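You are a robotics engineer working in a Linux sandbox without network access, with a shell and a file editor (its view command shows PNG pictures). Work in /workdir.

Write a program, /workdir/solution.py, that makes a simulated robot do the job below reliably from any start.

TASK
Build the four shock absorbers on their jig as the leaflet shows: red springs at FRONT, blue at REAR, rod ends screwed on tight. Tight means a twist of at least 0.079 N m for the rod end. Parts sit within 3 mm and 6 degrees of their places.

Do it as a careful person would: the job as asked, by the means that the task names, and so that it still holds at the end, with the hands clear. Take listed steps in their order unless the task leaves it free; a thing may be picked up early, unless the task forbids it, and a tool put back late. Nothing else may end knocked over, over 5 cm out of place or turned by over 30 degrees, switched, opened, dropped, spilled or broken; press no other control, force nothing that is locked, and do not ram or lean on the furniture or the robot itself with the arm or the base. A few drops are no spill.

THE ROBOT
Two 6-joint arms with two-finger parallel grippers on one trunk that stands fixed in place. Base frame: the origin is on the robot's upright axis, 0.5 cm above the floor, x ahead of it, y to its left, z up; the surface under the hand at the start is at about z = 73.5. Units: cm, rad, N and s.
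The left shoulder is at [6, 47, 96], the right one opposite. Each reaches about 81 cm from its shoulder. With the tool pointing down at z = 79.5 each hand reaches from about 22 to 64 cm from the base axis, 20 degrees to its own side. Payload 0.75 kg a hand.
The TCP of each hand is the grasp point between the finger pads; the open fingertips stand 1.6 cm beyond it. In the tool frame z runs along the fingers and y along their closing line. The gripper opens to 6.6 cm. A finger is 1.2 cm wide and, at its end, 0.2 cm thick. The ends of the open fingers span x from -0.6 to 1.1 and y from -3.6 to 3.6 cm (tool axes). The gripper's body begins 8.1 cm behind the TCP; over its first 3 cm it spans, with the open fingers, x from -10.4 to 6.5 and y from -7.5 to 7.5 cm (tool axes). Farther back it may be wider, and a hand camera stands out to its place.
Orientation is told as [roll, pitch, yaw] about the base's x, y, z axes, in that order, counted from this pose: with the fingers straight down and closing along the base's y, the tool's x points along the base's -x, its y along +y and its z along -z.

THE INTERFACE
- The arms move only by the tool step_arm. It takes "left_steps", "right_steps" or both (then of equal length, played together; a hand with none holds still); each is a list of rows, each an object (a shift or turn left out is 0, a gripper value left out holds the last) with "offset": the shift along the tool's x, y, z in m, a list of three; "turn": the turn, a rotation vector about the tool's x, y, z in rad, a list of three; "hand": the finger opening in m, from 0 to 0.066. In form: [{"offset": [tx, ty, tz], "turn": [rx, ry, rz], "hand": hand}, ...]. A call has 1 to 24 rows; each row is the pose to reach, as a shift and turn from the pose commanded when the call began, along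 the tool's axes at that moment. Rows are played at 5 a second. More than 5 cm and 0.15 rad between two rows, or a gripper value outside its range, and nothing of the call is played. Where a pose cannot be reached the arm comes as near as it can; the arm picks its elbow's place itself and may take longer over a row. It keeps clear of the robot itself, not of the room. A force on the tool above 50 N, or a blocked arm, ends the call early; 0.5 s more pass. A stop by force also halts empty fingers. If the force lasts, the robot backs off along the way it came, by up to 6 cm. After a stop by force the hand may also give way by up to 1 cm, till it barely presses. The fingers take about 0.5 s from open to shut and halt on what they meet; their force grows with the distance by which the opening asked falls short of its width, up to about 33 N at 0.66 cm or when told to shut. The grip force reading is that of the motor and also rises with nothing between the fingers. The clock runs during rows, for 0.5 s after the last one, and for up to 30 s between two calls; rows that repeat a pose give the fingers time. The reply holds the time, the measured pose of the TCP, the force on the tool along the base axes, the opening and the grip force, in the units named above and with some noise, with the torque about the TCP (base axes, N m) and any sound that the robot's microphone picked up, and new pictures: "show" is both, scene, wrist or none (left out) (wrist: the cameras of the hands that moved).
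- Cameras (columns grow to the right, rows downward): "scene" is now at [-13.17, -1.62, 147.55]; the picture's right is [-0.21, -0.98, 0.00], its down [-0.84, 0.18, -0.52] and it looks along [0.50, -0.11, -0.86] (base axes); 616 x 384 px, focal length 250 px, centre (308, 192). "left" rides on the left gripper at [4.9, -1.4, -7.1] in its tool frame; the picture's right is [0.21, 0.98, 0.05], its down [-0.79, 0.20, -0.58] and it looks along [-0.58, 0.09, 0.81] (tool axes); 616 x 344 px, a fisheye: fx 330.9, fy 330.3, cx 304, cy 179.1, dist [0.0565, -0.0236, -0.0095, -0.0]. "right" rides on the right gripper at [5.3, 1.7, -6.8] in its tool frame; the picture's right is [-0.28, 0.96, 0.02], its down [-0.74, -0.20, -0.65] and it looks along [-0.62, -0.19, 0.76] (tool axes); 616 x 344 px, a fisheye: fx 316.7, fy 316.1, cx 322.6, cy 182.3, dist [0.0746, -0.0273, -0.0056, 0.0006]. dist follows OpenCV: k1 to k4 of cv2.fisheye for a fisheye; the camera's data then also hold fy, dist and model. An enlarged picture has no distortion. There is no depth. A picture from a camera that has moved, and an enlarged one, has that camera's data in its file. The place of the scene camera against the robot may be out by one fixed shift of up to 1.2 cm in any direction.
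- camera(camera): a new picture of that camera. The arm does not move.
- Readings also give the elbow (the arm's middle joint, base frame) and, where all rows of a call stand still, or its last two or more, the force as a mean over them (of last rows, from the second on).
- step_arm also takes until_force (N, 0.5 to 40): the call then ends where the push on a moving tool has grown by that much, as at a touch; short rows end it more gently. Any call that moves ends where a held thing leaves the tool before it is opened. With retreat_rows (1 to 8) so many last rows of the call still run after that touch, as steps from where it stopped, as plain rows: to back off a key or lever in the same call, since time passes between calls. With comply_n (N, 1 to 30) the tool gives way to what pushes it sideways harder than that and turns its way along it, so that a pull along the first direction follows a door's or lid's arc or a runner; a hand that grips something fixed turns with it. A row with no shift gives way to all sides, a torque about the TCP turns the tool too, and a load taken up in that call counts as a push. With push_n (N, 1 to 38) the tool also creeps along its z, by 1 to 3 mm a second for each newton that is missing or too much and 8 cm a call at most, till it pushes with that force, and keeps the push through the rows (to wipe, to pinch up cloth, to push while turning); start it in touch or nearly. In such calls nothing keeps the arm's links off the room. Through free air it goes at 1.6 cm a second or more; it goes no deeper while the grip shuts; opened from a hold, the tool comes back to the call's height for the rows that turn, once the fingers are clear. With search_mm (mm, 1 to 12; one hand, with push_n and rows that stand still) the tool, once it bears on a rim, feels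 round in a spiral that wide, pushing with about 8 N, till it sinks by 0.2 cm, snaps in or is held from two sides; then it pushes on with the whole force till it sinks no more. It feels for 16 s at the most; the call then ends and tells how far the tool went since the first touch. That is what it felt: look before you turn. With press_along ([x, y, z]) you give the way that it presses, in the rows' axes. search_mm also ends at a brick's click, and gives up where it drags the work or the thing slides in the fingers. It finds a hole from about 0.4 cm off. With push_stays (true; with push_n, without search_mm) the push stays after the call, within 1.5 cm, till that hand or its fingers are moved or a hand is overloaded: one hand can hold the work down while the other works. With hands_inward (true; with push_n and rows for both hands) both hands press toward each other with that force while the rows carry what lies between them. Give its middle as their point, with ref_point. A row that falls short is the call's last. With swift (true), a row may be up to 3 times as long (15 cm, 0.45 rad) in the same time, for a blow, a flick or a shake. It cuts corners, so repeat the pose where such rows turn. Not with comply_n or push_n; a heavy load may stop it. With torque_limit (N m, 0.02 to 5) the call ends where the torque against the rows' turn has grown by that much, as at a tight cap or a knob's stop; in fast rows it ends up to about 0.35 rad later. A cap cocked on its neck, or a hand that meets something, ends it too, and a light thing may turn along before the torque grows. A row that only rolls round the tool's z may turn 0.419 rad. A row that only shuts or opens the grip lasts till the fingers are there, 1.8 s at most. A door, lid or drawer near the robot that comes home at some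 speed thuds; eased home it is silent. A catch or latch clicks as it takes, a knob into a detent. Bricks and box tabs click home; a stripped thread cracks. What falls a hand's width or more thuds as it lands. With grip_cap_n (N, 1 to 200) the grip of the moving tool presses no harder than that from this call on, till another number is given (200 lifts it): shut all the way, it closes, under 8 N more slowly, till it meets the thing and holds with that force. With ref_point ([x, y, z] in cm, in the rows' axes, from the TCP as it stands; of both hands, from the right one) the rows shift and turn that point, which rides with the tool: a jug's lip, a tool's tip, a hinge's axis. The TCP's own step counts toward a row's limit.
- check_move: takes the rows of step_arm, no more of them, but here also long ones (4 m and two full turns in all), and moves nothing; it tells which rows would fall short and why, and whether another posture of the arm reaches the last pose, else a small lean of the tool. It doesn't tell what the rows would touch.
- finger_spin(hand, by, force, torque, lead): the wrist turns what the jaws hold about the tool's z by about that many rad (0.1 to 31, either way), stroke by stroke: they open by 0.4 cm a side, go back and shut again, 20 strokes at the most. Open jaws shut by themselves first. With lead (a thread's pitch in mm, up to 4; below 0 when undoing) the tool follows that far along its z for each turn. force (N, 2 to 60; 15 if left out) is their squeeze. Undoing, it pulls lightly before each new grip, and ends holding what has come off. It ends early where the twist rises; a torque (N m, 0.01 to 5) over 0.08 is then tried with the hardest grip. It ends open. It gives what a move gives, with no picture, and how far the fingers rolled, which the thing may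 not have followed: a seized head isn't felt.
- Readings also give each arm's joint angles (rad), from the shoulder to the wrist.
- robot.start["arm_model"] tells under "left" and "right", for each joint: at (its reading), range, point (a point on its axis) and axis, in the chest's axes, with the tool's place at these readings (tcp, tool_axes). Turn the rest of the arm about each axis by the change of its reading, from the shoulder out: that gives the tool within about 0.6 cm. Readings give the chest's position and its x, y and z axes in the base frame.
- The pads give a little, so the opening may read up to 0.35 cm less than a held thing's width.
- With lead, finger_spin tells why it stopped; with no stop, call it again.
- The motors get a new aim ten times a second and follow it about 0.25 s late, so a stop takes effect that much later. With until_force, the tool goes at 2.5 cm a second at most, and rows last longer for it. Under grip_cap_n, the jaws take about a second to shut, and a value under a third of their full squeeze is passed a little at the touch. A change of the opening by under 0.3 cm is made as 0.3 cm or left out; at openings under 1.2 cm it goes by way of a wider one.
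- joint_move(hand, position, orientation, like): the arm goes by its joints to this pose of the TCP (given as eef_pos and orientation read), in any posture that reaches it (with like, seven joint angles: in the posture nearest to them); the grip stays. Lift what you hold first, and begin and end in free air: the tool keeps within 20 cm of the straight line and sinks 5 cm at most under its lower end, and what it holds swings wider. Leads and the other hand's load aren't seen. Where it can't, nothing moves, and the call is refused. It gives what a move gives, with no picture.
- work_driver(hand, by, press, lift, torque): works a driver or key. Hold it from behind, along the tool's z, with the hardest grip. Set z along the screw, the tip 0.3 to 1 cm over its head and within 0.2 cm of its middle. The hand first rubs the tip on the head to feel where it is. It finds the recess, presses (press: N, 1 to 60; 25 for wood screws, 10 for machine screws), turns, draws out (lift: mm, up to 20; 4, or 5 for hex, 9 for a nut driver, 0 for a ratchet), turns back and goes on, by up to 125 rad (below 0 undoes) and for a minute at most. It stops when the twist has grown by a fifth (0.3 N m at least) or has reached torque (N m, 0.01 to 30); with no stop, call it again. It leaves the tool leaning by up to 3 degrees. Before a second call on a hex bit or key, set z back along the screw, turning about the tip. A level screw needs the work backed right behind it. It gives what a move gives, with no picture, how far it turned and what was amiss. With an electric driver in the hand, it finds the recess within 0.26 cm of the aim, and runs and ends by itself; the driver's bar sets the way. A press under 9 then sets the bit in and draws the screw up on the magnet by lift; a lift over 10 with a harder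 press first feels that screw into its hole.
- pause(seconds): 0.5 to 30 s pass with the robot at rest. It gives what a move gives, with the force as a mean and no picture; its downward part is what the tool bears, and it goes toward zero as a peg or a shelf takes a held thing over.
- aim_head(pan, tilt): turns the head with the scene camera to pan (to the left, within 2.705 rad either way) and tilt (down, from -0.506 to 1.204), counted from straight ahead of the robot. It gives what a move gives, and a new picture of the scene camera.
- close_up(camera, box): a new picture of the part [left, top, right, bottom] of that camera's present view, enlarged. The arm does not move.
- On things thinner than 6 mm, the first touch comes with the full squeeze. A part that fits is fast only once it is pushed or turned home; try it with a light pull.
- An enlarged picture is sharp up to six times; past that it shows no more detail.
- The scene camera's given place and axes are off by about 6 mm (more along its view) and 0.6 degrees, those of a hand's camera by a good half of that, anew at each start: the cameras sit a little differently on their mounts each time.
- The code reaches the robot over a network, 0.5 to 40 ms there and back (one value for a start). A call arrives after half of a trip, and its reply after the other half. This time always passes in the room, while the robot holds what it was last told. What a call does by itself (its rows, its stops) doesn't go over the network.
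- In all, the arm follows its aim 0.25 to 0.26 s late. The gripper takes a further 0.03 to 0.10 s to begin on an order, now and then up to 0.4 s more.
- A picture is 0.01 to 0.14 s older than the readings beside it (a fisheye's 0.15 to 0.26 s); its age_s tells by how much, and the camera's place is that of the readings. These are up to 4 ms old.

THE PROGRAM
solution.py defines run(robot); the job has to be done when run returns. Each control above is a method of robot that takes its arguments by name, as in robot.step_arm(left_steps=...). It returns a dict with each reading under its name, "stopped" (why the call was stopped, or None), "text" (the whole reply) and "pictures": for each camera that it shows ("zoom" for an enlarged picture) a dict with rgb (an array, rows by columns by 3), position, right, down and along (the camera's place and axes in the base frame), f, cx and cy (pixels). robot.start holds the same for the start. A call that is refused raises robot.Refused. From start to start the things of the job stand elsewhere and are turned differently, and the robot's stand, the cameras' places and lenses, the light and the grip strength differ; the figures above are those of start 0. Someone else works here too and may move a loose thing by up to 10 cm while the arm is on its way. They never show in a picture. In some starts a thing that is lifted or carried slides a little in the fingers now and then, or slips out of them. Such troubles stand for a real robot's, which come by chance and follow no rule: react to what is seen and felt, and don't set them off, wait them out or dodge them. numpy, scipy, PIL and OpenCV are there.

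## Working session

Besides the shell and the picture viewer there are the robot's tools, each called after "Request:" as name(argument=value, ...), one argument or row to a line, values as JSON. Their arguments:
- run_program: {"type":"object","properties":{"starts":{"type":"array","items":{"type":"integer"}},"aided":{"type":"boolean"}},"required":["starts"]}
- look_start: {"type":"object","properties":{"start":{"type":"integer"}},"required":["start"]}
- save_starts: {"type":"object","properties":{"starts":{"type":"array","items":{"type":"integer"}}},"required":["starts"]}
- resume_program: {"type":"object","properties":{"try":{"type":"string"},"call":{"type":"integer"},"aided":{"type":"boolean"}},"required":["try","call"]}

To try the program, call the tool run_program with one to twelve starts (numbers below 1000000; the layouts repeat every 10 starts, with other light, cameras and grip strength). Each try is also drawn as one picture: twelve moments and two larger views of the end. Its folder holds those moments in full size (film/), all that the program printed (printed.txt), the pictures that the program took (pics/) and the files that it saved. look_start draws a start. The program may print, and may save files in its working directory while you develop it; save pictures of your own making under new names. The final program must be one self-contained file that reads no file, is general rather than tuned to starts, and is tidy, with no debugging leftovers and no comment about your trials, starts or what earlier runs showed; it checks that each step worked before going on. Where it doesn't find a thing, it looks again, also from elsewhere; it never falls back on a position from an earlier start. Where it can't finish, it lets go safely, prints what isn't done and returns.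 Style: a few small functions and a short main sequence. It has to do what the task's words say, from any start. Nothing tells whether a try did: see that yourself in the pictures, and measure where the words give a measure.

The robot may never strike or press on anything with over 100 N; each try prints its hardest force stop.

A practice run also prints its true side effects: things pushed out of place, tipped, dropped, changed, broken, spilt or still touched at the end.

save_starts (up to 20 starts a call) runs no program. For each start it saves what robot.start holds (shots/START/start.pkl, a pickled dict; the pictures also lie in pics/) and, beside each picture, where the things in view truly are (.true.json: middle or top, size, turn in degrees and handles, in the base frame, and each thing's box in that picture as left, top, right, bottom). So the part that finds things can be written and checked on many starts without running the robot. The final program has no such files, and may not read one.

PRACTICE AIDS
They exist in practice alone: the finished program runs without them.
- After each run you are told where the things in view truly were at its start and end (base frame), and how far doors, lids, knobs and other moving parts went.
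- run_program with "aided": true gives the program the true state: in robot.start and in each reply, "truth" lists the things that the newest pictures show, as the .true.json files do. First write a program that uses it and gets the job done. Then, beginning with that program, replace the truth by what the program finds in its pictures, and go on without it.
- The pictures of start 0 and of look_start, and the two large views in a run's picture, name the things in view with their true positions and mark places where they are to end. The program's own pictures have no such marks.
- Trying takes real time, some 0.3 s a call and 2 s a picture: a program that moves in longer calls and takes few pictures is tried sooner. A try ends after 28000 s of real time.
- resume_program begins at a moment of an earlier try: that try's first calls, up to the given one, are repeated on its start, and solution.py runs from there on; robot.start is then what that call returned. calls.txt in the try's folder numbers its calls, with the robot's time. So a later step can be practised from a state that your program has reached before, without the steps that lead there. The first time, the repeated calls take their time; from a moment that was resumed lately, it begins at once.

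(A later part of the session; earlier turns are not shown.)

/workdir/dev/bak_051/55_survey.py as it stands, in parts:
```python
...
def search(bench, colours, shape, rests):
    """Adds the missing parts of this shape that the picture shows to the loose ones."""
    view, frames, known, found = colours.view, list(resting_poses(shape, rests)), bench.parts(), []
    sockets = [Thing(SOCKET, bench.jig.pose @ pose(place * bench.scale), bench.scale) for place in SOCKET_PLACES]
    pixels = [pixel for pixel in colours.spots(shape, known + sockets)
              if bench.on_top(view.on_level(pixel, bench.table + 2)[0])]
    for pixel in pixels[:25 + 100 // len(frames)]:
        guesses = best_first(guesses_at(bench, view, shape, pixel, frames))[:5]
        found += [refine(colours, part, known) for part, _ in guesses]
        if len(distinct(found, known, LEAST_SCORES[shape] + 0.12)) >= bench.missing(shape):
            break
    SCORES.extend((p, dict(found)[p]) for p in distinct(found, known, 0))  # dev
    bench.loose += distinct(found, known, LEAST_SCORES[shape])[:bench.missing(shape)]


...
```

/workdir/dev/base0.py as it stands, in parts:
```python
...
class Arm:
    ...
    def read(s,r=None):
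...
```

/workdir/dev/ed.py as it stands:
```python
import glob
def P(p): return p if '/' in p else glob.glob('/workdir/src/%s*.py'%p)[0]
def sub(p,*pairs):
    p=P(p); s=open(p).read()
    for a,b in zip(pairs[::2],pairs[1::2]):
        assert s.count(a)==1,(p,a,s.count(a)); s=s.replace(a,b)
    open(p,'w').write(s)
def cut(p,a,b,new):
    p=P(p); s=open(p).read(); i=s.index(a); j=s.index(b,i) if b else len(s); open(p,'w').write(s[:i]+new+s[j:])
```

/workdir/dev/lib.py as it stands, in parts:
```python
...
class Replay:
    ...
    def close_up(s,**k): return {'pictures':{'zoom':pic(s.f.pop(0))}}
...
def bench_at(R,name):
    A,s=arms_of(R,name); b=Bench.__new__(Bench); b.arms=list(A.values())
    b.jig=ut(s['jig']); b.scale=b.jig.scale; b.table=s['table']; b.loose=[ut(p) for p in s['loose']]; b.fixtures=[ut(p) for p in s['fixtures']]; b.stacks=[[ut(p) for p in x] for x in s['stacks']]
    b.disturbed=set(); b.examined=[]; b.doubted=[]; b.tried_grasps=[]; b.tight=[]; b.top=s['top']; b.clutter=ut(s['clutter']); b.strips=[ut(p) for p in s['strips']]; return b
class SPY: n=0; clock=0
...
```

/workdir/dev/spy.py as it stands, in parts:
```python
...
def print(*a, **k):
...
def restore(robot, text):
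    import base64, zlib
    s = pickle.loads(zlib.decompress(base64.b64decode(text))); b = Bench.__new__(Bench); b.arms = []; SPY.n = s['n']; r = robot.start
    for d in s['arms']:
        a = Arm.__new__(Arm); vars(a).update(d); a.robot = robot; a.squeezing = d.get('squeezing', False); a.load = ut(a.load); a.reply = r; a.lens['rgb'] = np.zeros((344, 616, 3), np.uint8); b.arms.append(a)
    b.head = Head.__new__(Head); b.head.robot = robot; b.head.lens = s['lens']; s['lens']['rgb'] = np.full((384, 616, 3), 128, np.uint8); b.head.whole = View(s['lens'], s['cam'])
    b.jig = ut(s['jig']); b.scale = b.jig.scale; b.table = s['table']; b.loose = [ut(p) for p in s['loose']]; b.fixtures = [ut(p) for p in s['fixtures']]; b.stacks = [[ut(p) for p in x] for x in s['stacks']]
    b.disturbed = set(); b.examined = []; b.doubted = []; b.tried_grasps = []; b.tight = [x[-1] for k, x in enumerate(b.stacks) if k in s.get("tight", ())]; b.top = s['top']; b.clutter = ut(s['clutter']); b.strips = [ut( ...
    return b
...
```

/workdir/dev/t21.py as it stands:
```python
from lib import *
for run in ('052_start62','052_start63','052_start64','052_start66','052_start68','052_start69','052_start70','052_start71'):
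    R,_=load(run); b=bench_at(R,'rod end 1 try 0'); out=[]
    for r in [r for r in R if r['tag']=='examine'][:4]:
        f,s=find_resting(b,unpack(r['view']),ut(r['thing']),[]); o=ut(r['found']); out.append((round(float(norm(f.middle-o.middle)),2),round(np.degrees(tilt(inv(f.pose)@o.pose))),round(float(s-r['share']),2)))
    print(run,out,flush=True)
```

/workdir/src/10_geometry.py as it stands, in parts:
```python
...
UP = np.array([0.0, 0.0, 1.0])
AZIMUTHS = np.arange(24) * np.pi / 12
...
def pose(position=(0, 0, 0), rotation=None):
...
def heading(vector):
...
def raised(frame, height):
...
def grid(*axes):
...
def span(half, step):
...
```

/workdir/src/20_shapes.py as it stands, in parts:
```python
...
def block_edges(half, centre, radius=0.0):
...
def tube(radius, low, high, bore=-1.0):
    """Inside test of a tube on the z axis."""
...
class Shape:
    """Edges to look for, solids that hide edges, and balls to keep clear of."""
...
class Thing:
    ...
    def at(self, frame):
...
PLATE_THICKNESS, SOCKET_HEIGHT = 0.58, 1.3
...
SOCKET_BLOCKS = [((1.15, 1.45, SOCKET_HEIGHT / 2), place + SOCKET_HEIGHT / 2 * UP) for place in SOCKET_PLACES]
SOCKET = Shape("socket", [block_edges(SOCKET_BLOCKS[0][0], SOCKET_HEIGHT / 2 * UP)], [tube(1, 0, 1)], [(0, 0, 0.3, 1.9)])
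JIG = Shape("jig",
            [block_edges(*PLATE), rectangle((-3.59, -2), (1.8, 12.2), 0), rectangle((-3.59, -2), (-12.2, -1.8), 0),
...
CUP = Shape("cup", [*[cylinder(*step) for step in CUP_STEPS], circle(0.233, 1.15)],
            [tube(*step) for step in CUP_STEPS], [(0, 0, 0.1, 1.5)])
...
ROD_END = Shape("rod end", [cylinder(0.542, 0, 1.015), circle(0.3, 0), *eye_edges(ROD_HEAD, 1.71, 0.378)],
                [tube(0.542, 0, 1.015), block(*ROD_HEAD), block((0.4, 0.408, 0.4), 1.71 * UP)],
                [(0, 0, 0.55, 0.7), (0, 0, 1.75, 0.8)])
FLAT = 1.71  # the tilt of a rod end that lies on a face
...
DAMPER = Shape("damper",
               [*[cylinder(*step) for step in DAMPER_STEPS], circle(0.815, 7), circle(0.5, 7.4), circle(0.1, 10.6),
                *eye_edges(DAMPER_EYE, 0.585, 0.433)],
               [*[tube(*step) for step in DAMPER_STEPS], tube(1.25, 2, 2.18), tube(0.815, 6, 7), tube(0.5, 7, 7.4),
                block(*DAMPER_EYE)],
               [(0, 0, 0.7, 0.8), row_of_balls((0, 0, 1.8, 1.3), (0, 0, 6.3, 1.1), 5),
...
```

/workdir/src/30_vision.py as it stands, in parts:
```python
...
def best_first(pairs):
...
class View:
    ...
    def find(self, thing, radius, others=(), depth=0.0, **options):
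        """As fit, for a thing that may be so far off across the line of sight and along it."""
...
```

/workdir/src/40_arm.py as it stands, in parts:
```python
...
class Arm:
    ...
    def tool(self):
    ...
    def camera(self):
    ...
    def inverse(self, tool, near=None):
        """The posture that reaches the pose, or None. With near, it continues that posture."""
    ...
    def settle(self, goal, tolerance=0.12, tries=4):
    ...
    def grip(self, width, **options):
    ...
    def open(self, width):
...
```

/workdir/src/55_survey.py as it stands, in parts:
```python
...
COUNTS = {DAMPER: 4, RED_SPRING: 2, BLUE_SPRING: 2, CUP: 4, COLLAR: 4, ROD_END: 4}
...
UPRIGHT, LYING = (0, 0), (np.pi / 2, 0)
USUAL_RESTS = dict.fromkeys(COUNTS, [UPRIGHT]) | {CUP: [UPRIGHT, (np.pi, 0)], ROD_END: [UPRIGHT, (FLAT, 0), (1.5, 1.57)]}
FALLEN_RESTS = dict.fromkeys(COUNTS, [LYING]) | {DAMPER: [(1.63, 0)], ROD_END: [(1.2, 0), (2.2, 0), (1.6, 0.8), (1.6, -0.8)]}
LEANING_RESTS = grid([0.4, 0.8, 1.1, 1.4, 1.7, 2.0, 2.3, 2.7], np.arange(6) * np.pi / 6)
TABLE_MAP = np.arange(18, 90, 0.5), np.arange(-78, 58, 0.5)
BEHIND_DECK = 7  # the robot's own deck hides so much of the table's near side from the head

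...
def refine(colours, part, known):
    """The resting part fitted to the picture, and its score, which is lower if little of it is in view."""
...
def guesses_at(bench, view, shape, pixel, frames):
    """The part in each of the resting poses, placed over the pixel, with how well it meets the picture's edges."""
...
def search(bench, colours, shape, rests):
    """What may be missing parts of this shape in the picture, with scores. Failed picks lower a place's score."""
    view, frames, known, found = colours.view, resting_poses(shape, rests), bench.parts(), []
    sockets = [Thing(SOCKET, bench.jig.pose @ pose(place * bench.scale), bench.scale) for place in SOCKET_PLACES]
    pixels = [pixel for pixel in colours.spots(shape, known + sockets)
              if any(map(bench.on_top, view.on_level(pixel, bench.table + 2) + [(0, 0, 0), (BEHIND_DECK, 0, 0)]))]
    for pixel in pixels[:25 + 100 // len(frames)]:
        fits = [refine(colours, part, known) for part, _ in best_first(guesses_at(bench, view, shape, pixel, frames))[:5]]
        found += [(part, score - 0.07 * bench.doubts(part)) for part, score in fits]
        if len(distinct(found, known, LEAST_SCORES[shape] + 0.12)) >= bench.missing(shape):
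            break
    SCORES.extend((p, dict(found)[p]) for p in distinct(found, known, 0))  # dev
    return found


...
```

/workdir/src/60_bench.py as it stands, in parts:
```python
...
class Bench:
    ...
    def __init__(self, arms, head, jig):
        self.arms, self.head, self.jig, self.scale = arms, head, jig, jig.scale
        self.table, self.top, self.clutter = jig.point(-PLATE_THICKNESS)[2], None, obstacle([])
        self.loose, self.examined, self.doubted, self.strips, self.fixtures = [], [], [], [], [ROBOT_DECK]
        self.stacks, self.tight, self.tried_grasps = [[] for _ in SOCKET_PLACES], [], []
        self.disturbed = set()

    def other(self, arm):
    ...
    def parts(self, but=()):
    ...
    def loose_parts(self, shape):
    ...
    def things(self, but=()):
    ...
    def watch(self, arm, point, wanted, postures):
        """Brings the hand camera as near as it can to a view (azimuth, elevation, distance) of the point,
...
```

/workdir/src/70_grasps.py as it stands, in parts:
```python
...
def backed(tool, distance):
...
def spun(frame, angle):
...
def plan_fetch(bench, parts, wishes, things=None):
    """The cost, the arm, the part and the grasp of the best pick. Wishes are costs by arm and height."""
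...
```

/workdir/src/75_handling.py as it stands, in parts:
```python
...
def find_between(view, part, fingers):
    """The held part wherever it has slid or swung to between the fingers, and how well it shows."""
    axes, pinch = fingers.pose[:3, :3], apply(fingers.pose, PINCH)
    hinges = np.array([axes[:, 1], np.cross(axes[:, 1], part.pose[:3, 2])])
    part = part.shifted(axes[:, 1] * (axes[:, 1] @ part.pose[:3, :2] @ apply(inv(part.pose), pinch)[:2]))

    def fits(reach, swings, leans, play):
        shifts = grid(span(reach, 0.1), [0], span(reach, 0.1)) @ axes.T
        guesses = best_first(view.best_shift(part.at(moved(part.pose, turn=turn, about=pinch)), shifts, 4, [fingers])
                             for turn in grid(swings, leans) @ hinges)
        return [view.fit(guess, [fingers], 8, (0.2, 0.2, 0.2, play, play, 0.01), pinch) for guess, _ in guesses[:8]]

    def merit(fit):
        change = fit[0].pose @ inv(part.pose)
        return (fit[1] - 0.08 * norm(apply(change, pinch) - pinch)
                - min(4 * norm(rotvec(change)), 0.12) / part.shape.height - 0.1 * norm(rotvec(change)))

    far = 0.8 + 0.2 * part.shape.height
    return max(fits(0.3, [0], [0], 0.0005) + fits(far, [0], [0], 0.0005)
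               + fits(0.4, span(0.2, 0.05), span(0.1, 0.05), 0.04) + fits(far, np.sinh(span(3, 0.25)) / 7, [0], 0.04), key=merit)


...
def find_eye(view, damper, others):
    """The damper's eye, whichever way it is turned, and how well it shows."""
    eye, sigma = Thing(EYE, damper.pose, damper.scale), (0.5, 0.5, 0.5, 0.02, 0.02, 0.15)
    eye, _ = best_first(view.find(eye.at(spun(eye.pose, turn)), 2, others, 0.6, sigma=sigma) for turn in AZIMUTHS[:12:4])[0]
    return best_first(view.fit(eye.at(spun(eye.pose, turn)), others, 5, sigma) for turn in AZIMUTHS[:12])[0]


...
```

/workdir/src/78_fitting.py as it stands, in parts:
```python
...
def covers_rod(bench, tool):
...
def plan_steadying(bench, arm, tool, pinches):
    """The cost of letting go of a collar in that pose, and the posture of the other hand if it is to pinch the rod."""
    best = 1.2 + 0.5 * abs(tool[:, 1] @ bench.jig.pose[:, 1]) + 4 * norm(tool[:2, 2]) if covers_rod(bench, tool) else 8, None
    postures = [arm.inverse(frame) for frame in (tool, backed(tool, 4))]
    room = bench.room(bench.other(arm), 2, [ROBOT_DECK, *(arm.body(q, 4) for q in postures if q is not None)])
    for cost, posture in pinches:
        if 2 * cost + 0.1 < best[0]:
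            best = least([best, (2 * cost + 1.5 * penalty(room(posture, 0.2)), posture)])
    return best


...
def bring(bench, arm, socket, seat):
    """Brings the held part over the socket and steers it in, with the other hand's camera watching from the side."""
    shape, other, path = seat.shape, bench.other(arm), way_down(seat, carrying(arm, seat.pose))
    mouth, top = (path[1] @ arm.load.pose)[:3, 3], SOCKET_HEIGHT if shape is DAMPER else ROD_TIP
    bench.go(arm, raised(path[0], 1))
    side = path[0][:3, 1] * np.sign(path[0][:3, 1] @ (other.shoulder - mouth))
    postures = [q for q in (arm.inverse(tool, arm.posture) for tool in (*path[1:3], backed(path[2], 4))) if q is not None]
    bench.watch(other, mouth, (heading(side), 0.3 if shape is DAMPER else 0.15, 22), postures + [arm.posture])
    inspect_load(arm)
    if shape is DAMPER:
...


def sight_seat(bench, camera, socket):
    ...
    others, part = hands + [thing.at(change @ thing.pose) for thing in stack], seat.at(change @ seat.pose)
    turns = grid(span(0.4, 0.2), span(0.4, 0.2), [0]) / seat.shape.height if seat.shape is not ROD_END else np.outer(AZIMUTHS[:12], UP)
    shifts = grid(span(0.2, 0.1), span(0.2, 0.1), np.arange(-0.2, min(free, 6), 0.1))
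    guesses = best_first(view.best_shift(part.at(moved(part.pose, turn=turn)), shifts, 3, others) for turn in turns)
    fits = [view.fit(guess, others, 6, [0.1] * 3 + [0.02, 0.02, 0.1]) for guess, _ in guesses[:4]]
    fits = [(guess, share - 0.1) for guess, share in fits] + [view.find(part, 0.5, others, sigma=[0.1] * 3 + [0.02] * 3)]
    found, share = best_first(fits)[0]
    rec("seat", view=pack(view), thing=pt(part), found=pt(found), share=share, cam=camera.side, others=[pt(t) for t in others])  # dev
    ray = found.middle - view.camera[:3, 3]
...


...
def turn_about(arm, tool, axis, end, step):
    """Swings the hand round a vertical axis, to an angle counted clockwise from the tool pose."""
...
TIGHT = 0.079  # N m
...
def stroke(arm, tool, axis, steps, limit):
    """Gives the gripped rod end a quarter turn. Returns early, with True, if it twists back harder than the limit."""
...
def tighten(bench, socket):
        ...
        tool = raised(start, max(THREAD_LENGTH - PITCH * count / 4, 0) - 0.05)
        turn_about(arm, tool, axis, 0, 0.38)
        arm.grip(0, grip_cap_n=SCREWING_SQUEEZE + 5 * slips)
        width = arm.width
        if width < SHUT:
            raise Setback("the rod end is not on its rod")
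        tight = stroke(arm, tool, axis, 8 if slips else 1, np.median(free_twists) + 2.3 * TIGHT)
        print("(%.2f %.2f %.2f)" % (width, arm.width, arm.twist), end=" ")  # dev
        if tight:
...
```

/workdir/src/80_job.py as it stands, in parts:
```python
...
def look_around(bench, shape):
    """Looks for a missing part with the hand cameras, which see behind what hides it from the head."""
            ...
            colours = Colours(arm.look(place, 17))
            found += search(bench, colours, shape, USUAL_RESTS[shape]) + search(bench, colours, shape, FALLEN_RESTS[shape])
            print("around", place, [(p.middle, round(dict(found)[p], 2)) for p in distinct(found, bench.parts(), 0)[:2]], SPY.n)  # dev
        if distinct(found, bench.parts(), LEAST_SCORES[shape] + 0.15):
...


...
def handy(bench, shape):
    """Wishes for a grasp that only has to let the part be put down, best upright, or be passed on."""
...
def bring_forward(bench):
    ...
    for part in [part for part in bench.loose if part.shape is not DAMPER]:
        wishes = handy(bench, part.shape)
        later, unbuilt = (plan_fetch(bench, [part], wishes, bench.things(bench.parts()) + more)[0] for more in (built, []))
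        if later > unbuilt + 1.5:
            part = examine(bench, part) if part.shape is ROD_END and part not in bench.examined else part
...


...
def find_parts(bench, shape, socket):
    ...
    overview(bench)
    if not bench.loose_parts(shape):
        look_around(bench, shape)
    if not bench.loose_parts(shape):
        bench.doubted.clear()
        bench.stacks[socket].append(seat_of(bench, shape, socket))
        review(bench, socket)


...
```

```bash
cd /workdir/dev && python3 - <<'EOF'
from ed import *
sub('20','''SOCKET = Shape("socket", [block_edges(SOCKET_BLOCKS[0][0], SOCKET_HEIGHT / 2 * UP)], [tube(1, 0, 1)], [(0, 0, 0.3, 1.9)])''',
'''SOCKET = Shape("socket", [block_edges(SOCKET_BLOCKS[0][0], SOCKET_HEIGHT / 2 * UP)], [tube(1, 0, 1)],
               [(0, 0, 0.3, 1.9)])''')
sub('55','''USUAL_RESTS = dict.fromkeys(COUNTS, [UPRIGHT]) | {CUP: [UPRIGHT, (np.pi, 0)], ROD_END: [UPRIGHT, (FLAT, 0), (1.5, 1.57)]}
FALLEN_RESTS = dict.fromkeys(COUNTS, [LYING]) | {DAMPER: [(1.63, 0)], ROD_END: [(1.2, 0), (2.2, 0), (1.6, 0.8), (1.6, -0.8)]}
''','''USUAL_RESTS = dict.fromkeys(COUNTS, [UPRIGHT]) | {CUP: [UPRIGHT, (np.pi, 0)],
                                                  ROD_END: [UPRIGHT, (FLAT, 0), (1.5, 1.57)]}
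FALLEN_RESTS = dict.fromkeys(COUNTS, [LYING]) | {DAMPER: [(1.63, 0)],
                                                 ROD_END: [(1.2, 0), (2.2, 0), (1.6, 0.8), (1.6, -0.8)]}
''','''        fits = [refine(colours, part, known) for part, _ in best_first(guesses_at(bench, view, shape, pixel, frames))[:5]]
''','''        guesses = best_first(guesses_at(bench, view, shape, pixel, frames))
        fits = [refine(colours, part, known) for part, _ in guesses[:5]]
''')
sub('75','''    return max(fits(0.3, [0], [0], 0.0005) + fits(far, [0], [0], 0.0005)
               + fits(0.4, span(0.2, 0.05), span(0.1, 0.05), 0.04) + fits(far, np.sinh(span(3, 0.25)) / 7, [0], 0.04), key=merit)
''','''    slid = fits(0.3, [0], [0], 0.0005) + fits(far, [0], [0], 0.0005)
    swung = fits(0.4, span(0.2, 0.05), span(0.1, 0.05), 0.04) + fits(far, np.sinh(span(3, 0.25)) / 7, [0], 0.04)
    return max(slid + swung, key=merit)
''','''    eye, _ = best_first(view.find(eye.at(spun(eye.pose, turn)), 2, others, 0.6, sigma=sigma) for turn in AZIMUTHS[:12:4])[0]
''','''    guesses = [eye.at(spun(eye.pose, turn)) for turn in AZIMUTHS[:12:4]]
    eye, _ = best_first(view.find(guess, 2, others, 0.6, sigma=sigma) for guess in guesses)[0]
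''')
sub('78','''    best = 1.2 + 0.5 * abs(tool[:, 1] @ bench.jig.pose[:, 1]) + 4 * norm(tool[:2, 2]) if covers_rod(bench, tool) else 8, None
''','''    covering = 1.2 + 0.5 * abs(tool[:, 1] @ bench.jig.pose[:, 1]) + 4 * norm(tool[:2, 2])
    best = covering if covers_rod(bench, tool) else 8, None
''','''    postures = [q for q in (arm.inverse(tool, arm.posture) for tool in (*path[1:3], backed(path[2], 4))) if q is not None]
    bench.watch(other, mouth, (heading(side), 0.3 if shape is DAMPER else 0.15, 22), postures + [arm.posture])
''','''    postures = [arm.inverse(tool, arm.posture) for tool in (*path[1:3], backed(path[2], 4))]
    postures = [q for q in postures if q is not None] + [arm.posture]
    bench.watch(other, mouth, (heading(side), 0.3 if shape is DAMPER else 0.15, 22), postures)
''','''    turns = grid(span(0.4, 0.2), span(0.4, 0.2), [0]) / seat.shape.height if seat.shape is not ROD_END else np.outer(AZIMUTHS[:12], UP)
''','''    tilts = grid(span(0.4, 0.2), span(0.4, 0.2), [0]) / seat.shape.height
    turns = np.outer(AZIMUTHS[:12], UP) if seat.shape is ROD_END else tilts
''','''    fits = [(guess, share - 0.1) for guess, share in fits] + [view.find(part, 0.5, others, sigma=[0.1] * 3 + [0.02] * 3)]
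''','''    fits = [(guess, share - 0.1) for guess, share in fits]
    fits.append(view.find(part, 0.5, others, sigma=[0.1] * 3 + [0.02] * 3))
''','''        turn_about(arm, tool, axis, 0, 0.38)
        arm.grip(0,''','''        turn_about(arm, tool, axis, 0, 0.38)
        if norm((arm.tool - tool)[:3, 3]) > 0.2:
            print("[%s]" % (arm.tool - tool)[:3, 3], end="")  # dev
            arm.settle(tool, 0.2, 3)
        arm.grip(0,''')
sub('80','''            found += search(bench, colours, shape, USUAL_RESTS[shape]) + search(bench, colours, shape, FALLEN_RESTS[shape])
''','''            for rests in USUAL_RESTS, FALLEN_RESTS:
                found += search(bench, colours, shape, rests[shape])
''','''        wishes = handy(bench, part.shape)
        later, unbuilt = (plan_fetch(bench, [part], wishes, bench.things(bench.parts()) + more)[0] for more in (built, []))
''','''        wishes, fixed = handy(bench, part.shape), bench.things(bench.parts())
        later, unbuilt = (plan_fetch(bench, [part], wishes, things)[0] for things in (fixed + built, fixed))
''','''    if not bench.loose_parts(shape):
        look_around(bench, shape)
    if not bench.loose_parts(shape):
        bench.doubted.clear()
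''','''    if not bench.loose_parts(shape) and bench.sought_in_vain.count(shape) < 3:
        look_around(bench, shape)
    if not bench.loose_parts(shape):
        bench.sought_in_vain.append(shape)
        bench.doubted.clear()
''')
sub('60','''        self.disturbed = set()
''','''        self.disturbed, self.sought_in_vain = set(), []
''')
for f in ('lib.py','sim.py','spy.py'):
    s=open(f).read()
    s=s.replace('b.disturbed=set();','b.disturbed=set(); b.sought_in_vain=[];').replace('b.disturbed = set();','b.disturbed = set(); b.sought_in_vain = [];'); open(f,'w').write(s)
EOF
python3 tidy.py; cat spy.py | cut -c1-260
export OMP_NUM_THREADS=1 OPENBLAS_NUM_THREADS=1
(nohup sh -c 'timeout 900 python3 t19.py 0 > t19_0.out 2>&1; timeout 600 python3 t21.py > t21.out 2>&1' >/dev/null 2>&1 &) ; (nohup sh -c 'timeout 900 python3 t19.py 1 > t19_1.out 2>&1' >/dev/null 2>&1 &)
```

```text
undefined set() unused {'_', '__init__', 'run'}
long [] lines 2168
# ---- development only
import pickle, time, traceback
REC = []; LIMIT = 600; IDLE = 90
import builtins
LOG = open('log.txt', 'w')
def print(*a, **k):
    builtins.print(*a, **k, file=LOG, flush=True)
    if a and isinstance(a[0], str) and a[0].startswith(('Setback', '!', 'Not done', 'real')): builtins.print(str(a[0])[:110], *a[1:], '@', SPY.n, getattr(SPY, '__dict__').get('stage', ''))
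def rec(tag, **kw):
    REC.append(dict(tag=tag, call=SPY.n, clock=SPY.clock, **kw))
class Spy:
    def __init__(s, robot):
        s._r = robot; s.start = robot.start; s.Refused = robot.Refused; s.n = 0; s.truth = []; s.clock = 0; s.seen = []; s.calls = []
    def __getattr__(s, name):
        def call(**kw):
            s.last = time.time(); r = getattr(s._r, name)(**kw); s.n += 1; s.clock = r.get('clock', s.clock)
            if r.get('pictures') and r.get('truth') is not None: s.truth = r['truth']; s.seen.append((s.n, s.clock, [{k: v for k, v in t.items() if k != 'box'} for t in r['truth']]))
            if name == 'close_up': s.cam = kw['camera']
            else: s.calls.append((s.n, name, kw, {k: v for k, v in r.items() if k not in ('pictures', 'truth')}))
            return r
        return call
def pack(v):
    if not hasattr(v, 'packed'): v.packed = dict(png=cv2.imencode('.jpg', v.rgb, [cv2.IMWRITE_JPEG_QUALITY, 95, cv2.IMWRITE_JPEG_SAMPLING_FACTOR, cv2.IMWRITE_JPEG_SAMPLING_FACTOR_444])[1], f=v.focal, cx=v.centre[0], cy=v.centre[1], camera=v.camera.copy())
    return v.packed
def pt(t): return (t.shape.balls if t.shape.name == 'obstacle' else t.shape.name if t.shape.name != 'fingers' else 2 * abs(t.shape.edges[80, 1]) + .02, t.pose.copy(), t.scale)
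_find = View.find
def find_spy(s, thing, radius, others=(), depth=0.0, **o):
    r = _find(s, thing, radius, others, depth, **o)
    rec('find', view=pack(s), cam=SPY.cam, thing=pt(thing), found=pt(r[0]), share=r[1], others=[pt(t) for t in others], radius=radius, depth=depth, o=o, truth=SPY.truth)
    return r
View.find = find_spy
def state(b):
    arms = [{k: (pt(v) if isinstance(v, Thing) else v) for k, v in vars(a).items() if k not in ('robot', 'reply')} for a in b.arms]
    return pickle.dumps(dict(arms=arms, lens=b.head.lens, cam=b.head.whole.camera, jig=pt(b.jig), table=b.table, loose=[pt(t) for t in b.loose], fixtures=[pt(t) for t in b.fixtures], stacks=[[pt(t) for t in s] for s in b.stacks], tight=[k for k, x in enumerate
def mark(b, name): SPY.stage = name; rec('mark', name=name, state=state(b)); print('--', name, 'call', SPY.n, 't', round(SPY.clock))
def ut(p): return obstacle(p[0]) if p and isinstance(p[0], np.ndarray) else p and Thing({s.name: s for s in globals().values() if isinstance(s, Shape)}[p[0]] if isinstance(p[0], str) else fingers_shape(p[0]), p[1].copy(), p[2])
def restore(robot, text):
    import base64, zlib
    s = pickle.loads(zlib.decompress(base64.b64decode(text))); b = Bench.__new__(Bench); b.arms = []; SPY.n = s['n']; r = robot.start
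    for d in s['arms']:
        a = Arm.__new__(Arm); vars(a).update(d); a.robot = robot; a.squeezing = d.get('squeezing', False); a.load = ut(a.load); a.reply = r; a.lens['rgb'] = np.zeros((344, 616, 3), np.uint8); b.arms.append(a)
    b.head = Head.__new__(Head); b.head.robot = robot; b.head.lens = s['lens']; s['lens']['rgb'] = np.full((384, 616, 3), 128, np.uint8); b.head.whole = View(s['lens'], s['cam'])
    b.jig = ut(s['jig']); b.scale = b.jig.scale; b.table = s['table']; b.loose = [ut(p) for p in s['loose']]; b.fixtures = [ut(p) for p in s['fixtures']]; b.stacks = [[ut(p) for p in x] for x in s['stacks']]
    b.disturbed = set(); b.sought_in_vain = []; b.examined = []; b.doubted = []; b.tried_grasps = []; b.tight = [x[-1] for k, x in enumerate(b.stacks) if k in s.get("tight", ())]; b.top = s['top']; b.clutter = ut(s['clutter']); b.strips = [ut(p) for p in s['st
    return b
job = run
def run(robot):
    global SPY
    np.set_printoptions(precision=2, suppress=True, linewidth=200)
    SPY = Spy(robot); t0 = time.time()
    SPY.last = t0
    import threading, _thread, os
    def dog():
        stop = threading.Event()
        while time.time() - SPY.last < IDLE and time.time() - t0 < LIMIT: stop.wait(2)
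        _thread.interrupt_main(); stop.wait(150); os._exit(1)
    threading.Thread(target=dog, daemon=True).start()
    try: main(SPY)
    except BaseException: print('!', traceback.format_exc()[-500:])
    finally:
        pickle.dump((REC, SPY.calls), open('log.pkl', 'wb')); pickle.dump(SPY.seen, open('seen.pkl', 'wb')); print('real time', round(time.time() - t0), 'cpu', round(time.process_time()), 'sim', round(SPY.clock))
```

```bash
cd /workdir && cat > solution.py <<'EOF'
import numpy as np
def show(tag, r):
    if 'right_eef_pos' in r: print(tag, r['right_eef_pos'], r['right_orientation'], r['right_width'], r['right_force'], r['right_joint angles'])
    for t in r.get('truth') or []:
        m = t.get('middle') or t.get('top')
        if m is not None and m[1] < -14 and m[0] > 45: print('   ', {k: v for k, v in t.items() if k not in ('box', 'handles')})
def run(robot):
    show('start', robot.start)
    show('cam', robot.camera(camera='right'))
    r = robot.close_up(camera='scene', box=[280, 140, 383, 204])
    show('open', robot.step_arm(right_steps=[{'hand': 0.0224}] * 2))
    show('cam', robot.camera(camera='right'))
EOF
```

```text
(no output)
```

Request:
resume_program(
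  try="056_start81",
  call=1448,
  aided=true,
)

```text
start 81: the program ran to its end; ended at 1869 s after 4 calls; force stops 0; side effects: sk end0 is still touched; picture: runs/057_start81/film.png
truly, at the start (base frame, cm): damper middle [36.8, 17.1, 80.7], turned -158.0 degrees; preload collar middle [64.7, 6.8, 75.3], turned 127.0 degrees; red coil spring middle [56.0, 15.3, 77.7], turned -48.0 degrees; yellow spring cup middle [63.9, -39.0, 75.4], turned 142.0 degrees; damper middle [43.0, 17.9, 80.7], turned -122.0 degrees; preload collar middle [66.4, -24.6, 75.3], turned 149.0 degrees; red coil spring middle [62.2, 1.8, 77.7], turned -42.0 degrees; yellow spring cup middle [56.9, -37.3, 75.4], turned -12.0 degrees; damper middle [37.6, 10.9, 80.7], turned -22.0 degrees; preload collar middle [52.6, -41.0, 75.3], turned -19.0 degrees; blue coil spring middle [50.9, 28.7, 77.7], turned -145.0 degrees; yellow spring cup middle [72.1, -21.2, 75.4], turned -157.0 degrees; damper middle [43.8, 11.7, 80.7], turned 143.0 degrees; preload collar middle [65.1, -7.8, 75.3], turned -88.0 degrees; blue coil spring middle [52.3, 24.6, 77.7], turned -109.0 degrees; yellow spring cup middle [42.5, -10.2, 75.4], turned -178.0 degrees
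truly, at the end (base frame, cm): damper middle [54.0, -17.2, 82.0], turned -136.0 degrees; preload collar middle [53.9, -17.3, 79.5], turned -169.0 degrees; red coil spring middle [53.4, -3.3, 81.6], turned 20.0 degrees; yellow spring cup middle [53.4, 3.5, 83.7], turned 116.0 degrees; damper middle [43.7, 7.0, 75.9], turned -20.0 degrees; preload collar middle [53.3, 3.6, 77.3], turned 106.0 degrees; red coil spring middle [53.4, 3.4, 80.6], turned 6.0 degrees; yellow spring cup middle [53.6, -10.1, 84.7], turned -29.0 degrees; damper middle [53.4, -3.3, 80.9], turned 89.0 degrees; preload collar middle [53.6, -10.1, 78.3], turned -67.0 degrees; blue coil spring middle [53.6, -10.1, 81.6], turned -179.0 degrees; yellow spring cup middle [54.2, -17.1, 85.8], turned 173.0 degrees; damper middle [53.7, -10.2, 80.9], turned 88.0 degrees; preload collar middle [53.4, -3.3, 78.3], turned -129.0 degrees; blue coil spring middle [54.1, -17.2, 82.8], turned 114.0 degrees; yellow spring cup middle [53.4, -3.3, 84.7], turned -112.0 degrees
start [53.81, -16.46, 89.36] [-0.086, -0.662, -0.598] 1.38 [-12.9, -14.4, -0.6] [0.787, 0.806, 0.0, 1.014, -0.686, 1.349, 1.583]
open [53.8, -16.43, 89.46] [-0.084, -0.661, -0.609] 2.28 [-13.4, -14.3, 0.9] [0.787, 0.808, 0.0, 1.007, -0.684, 1.356, 1.587]
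```

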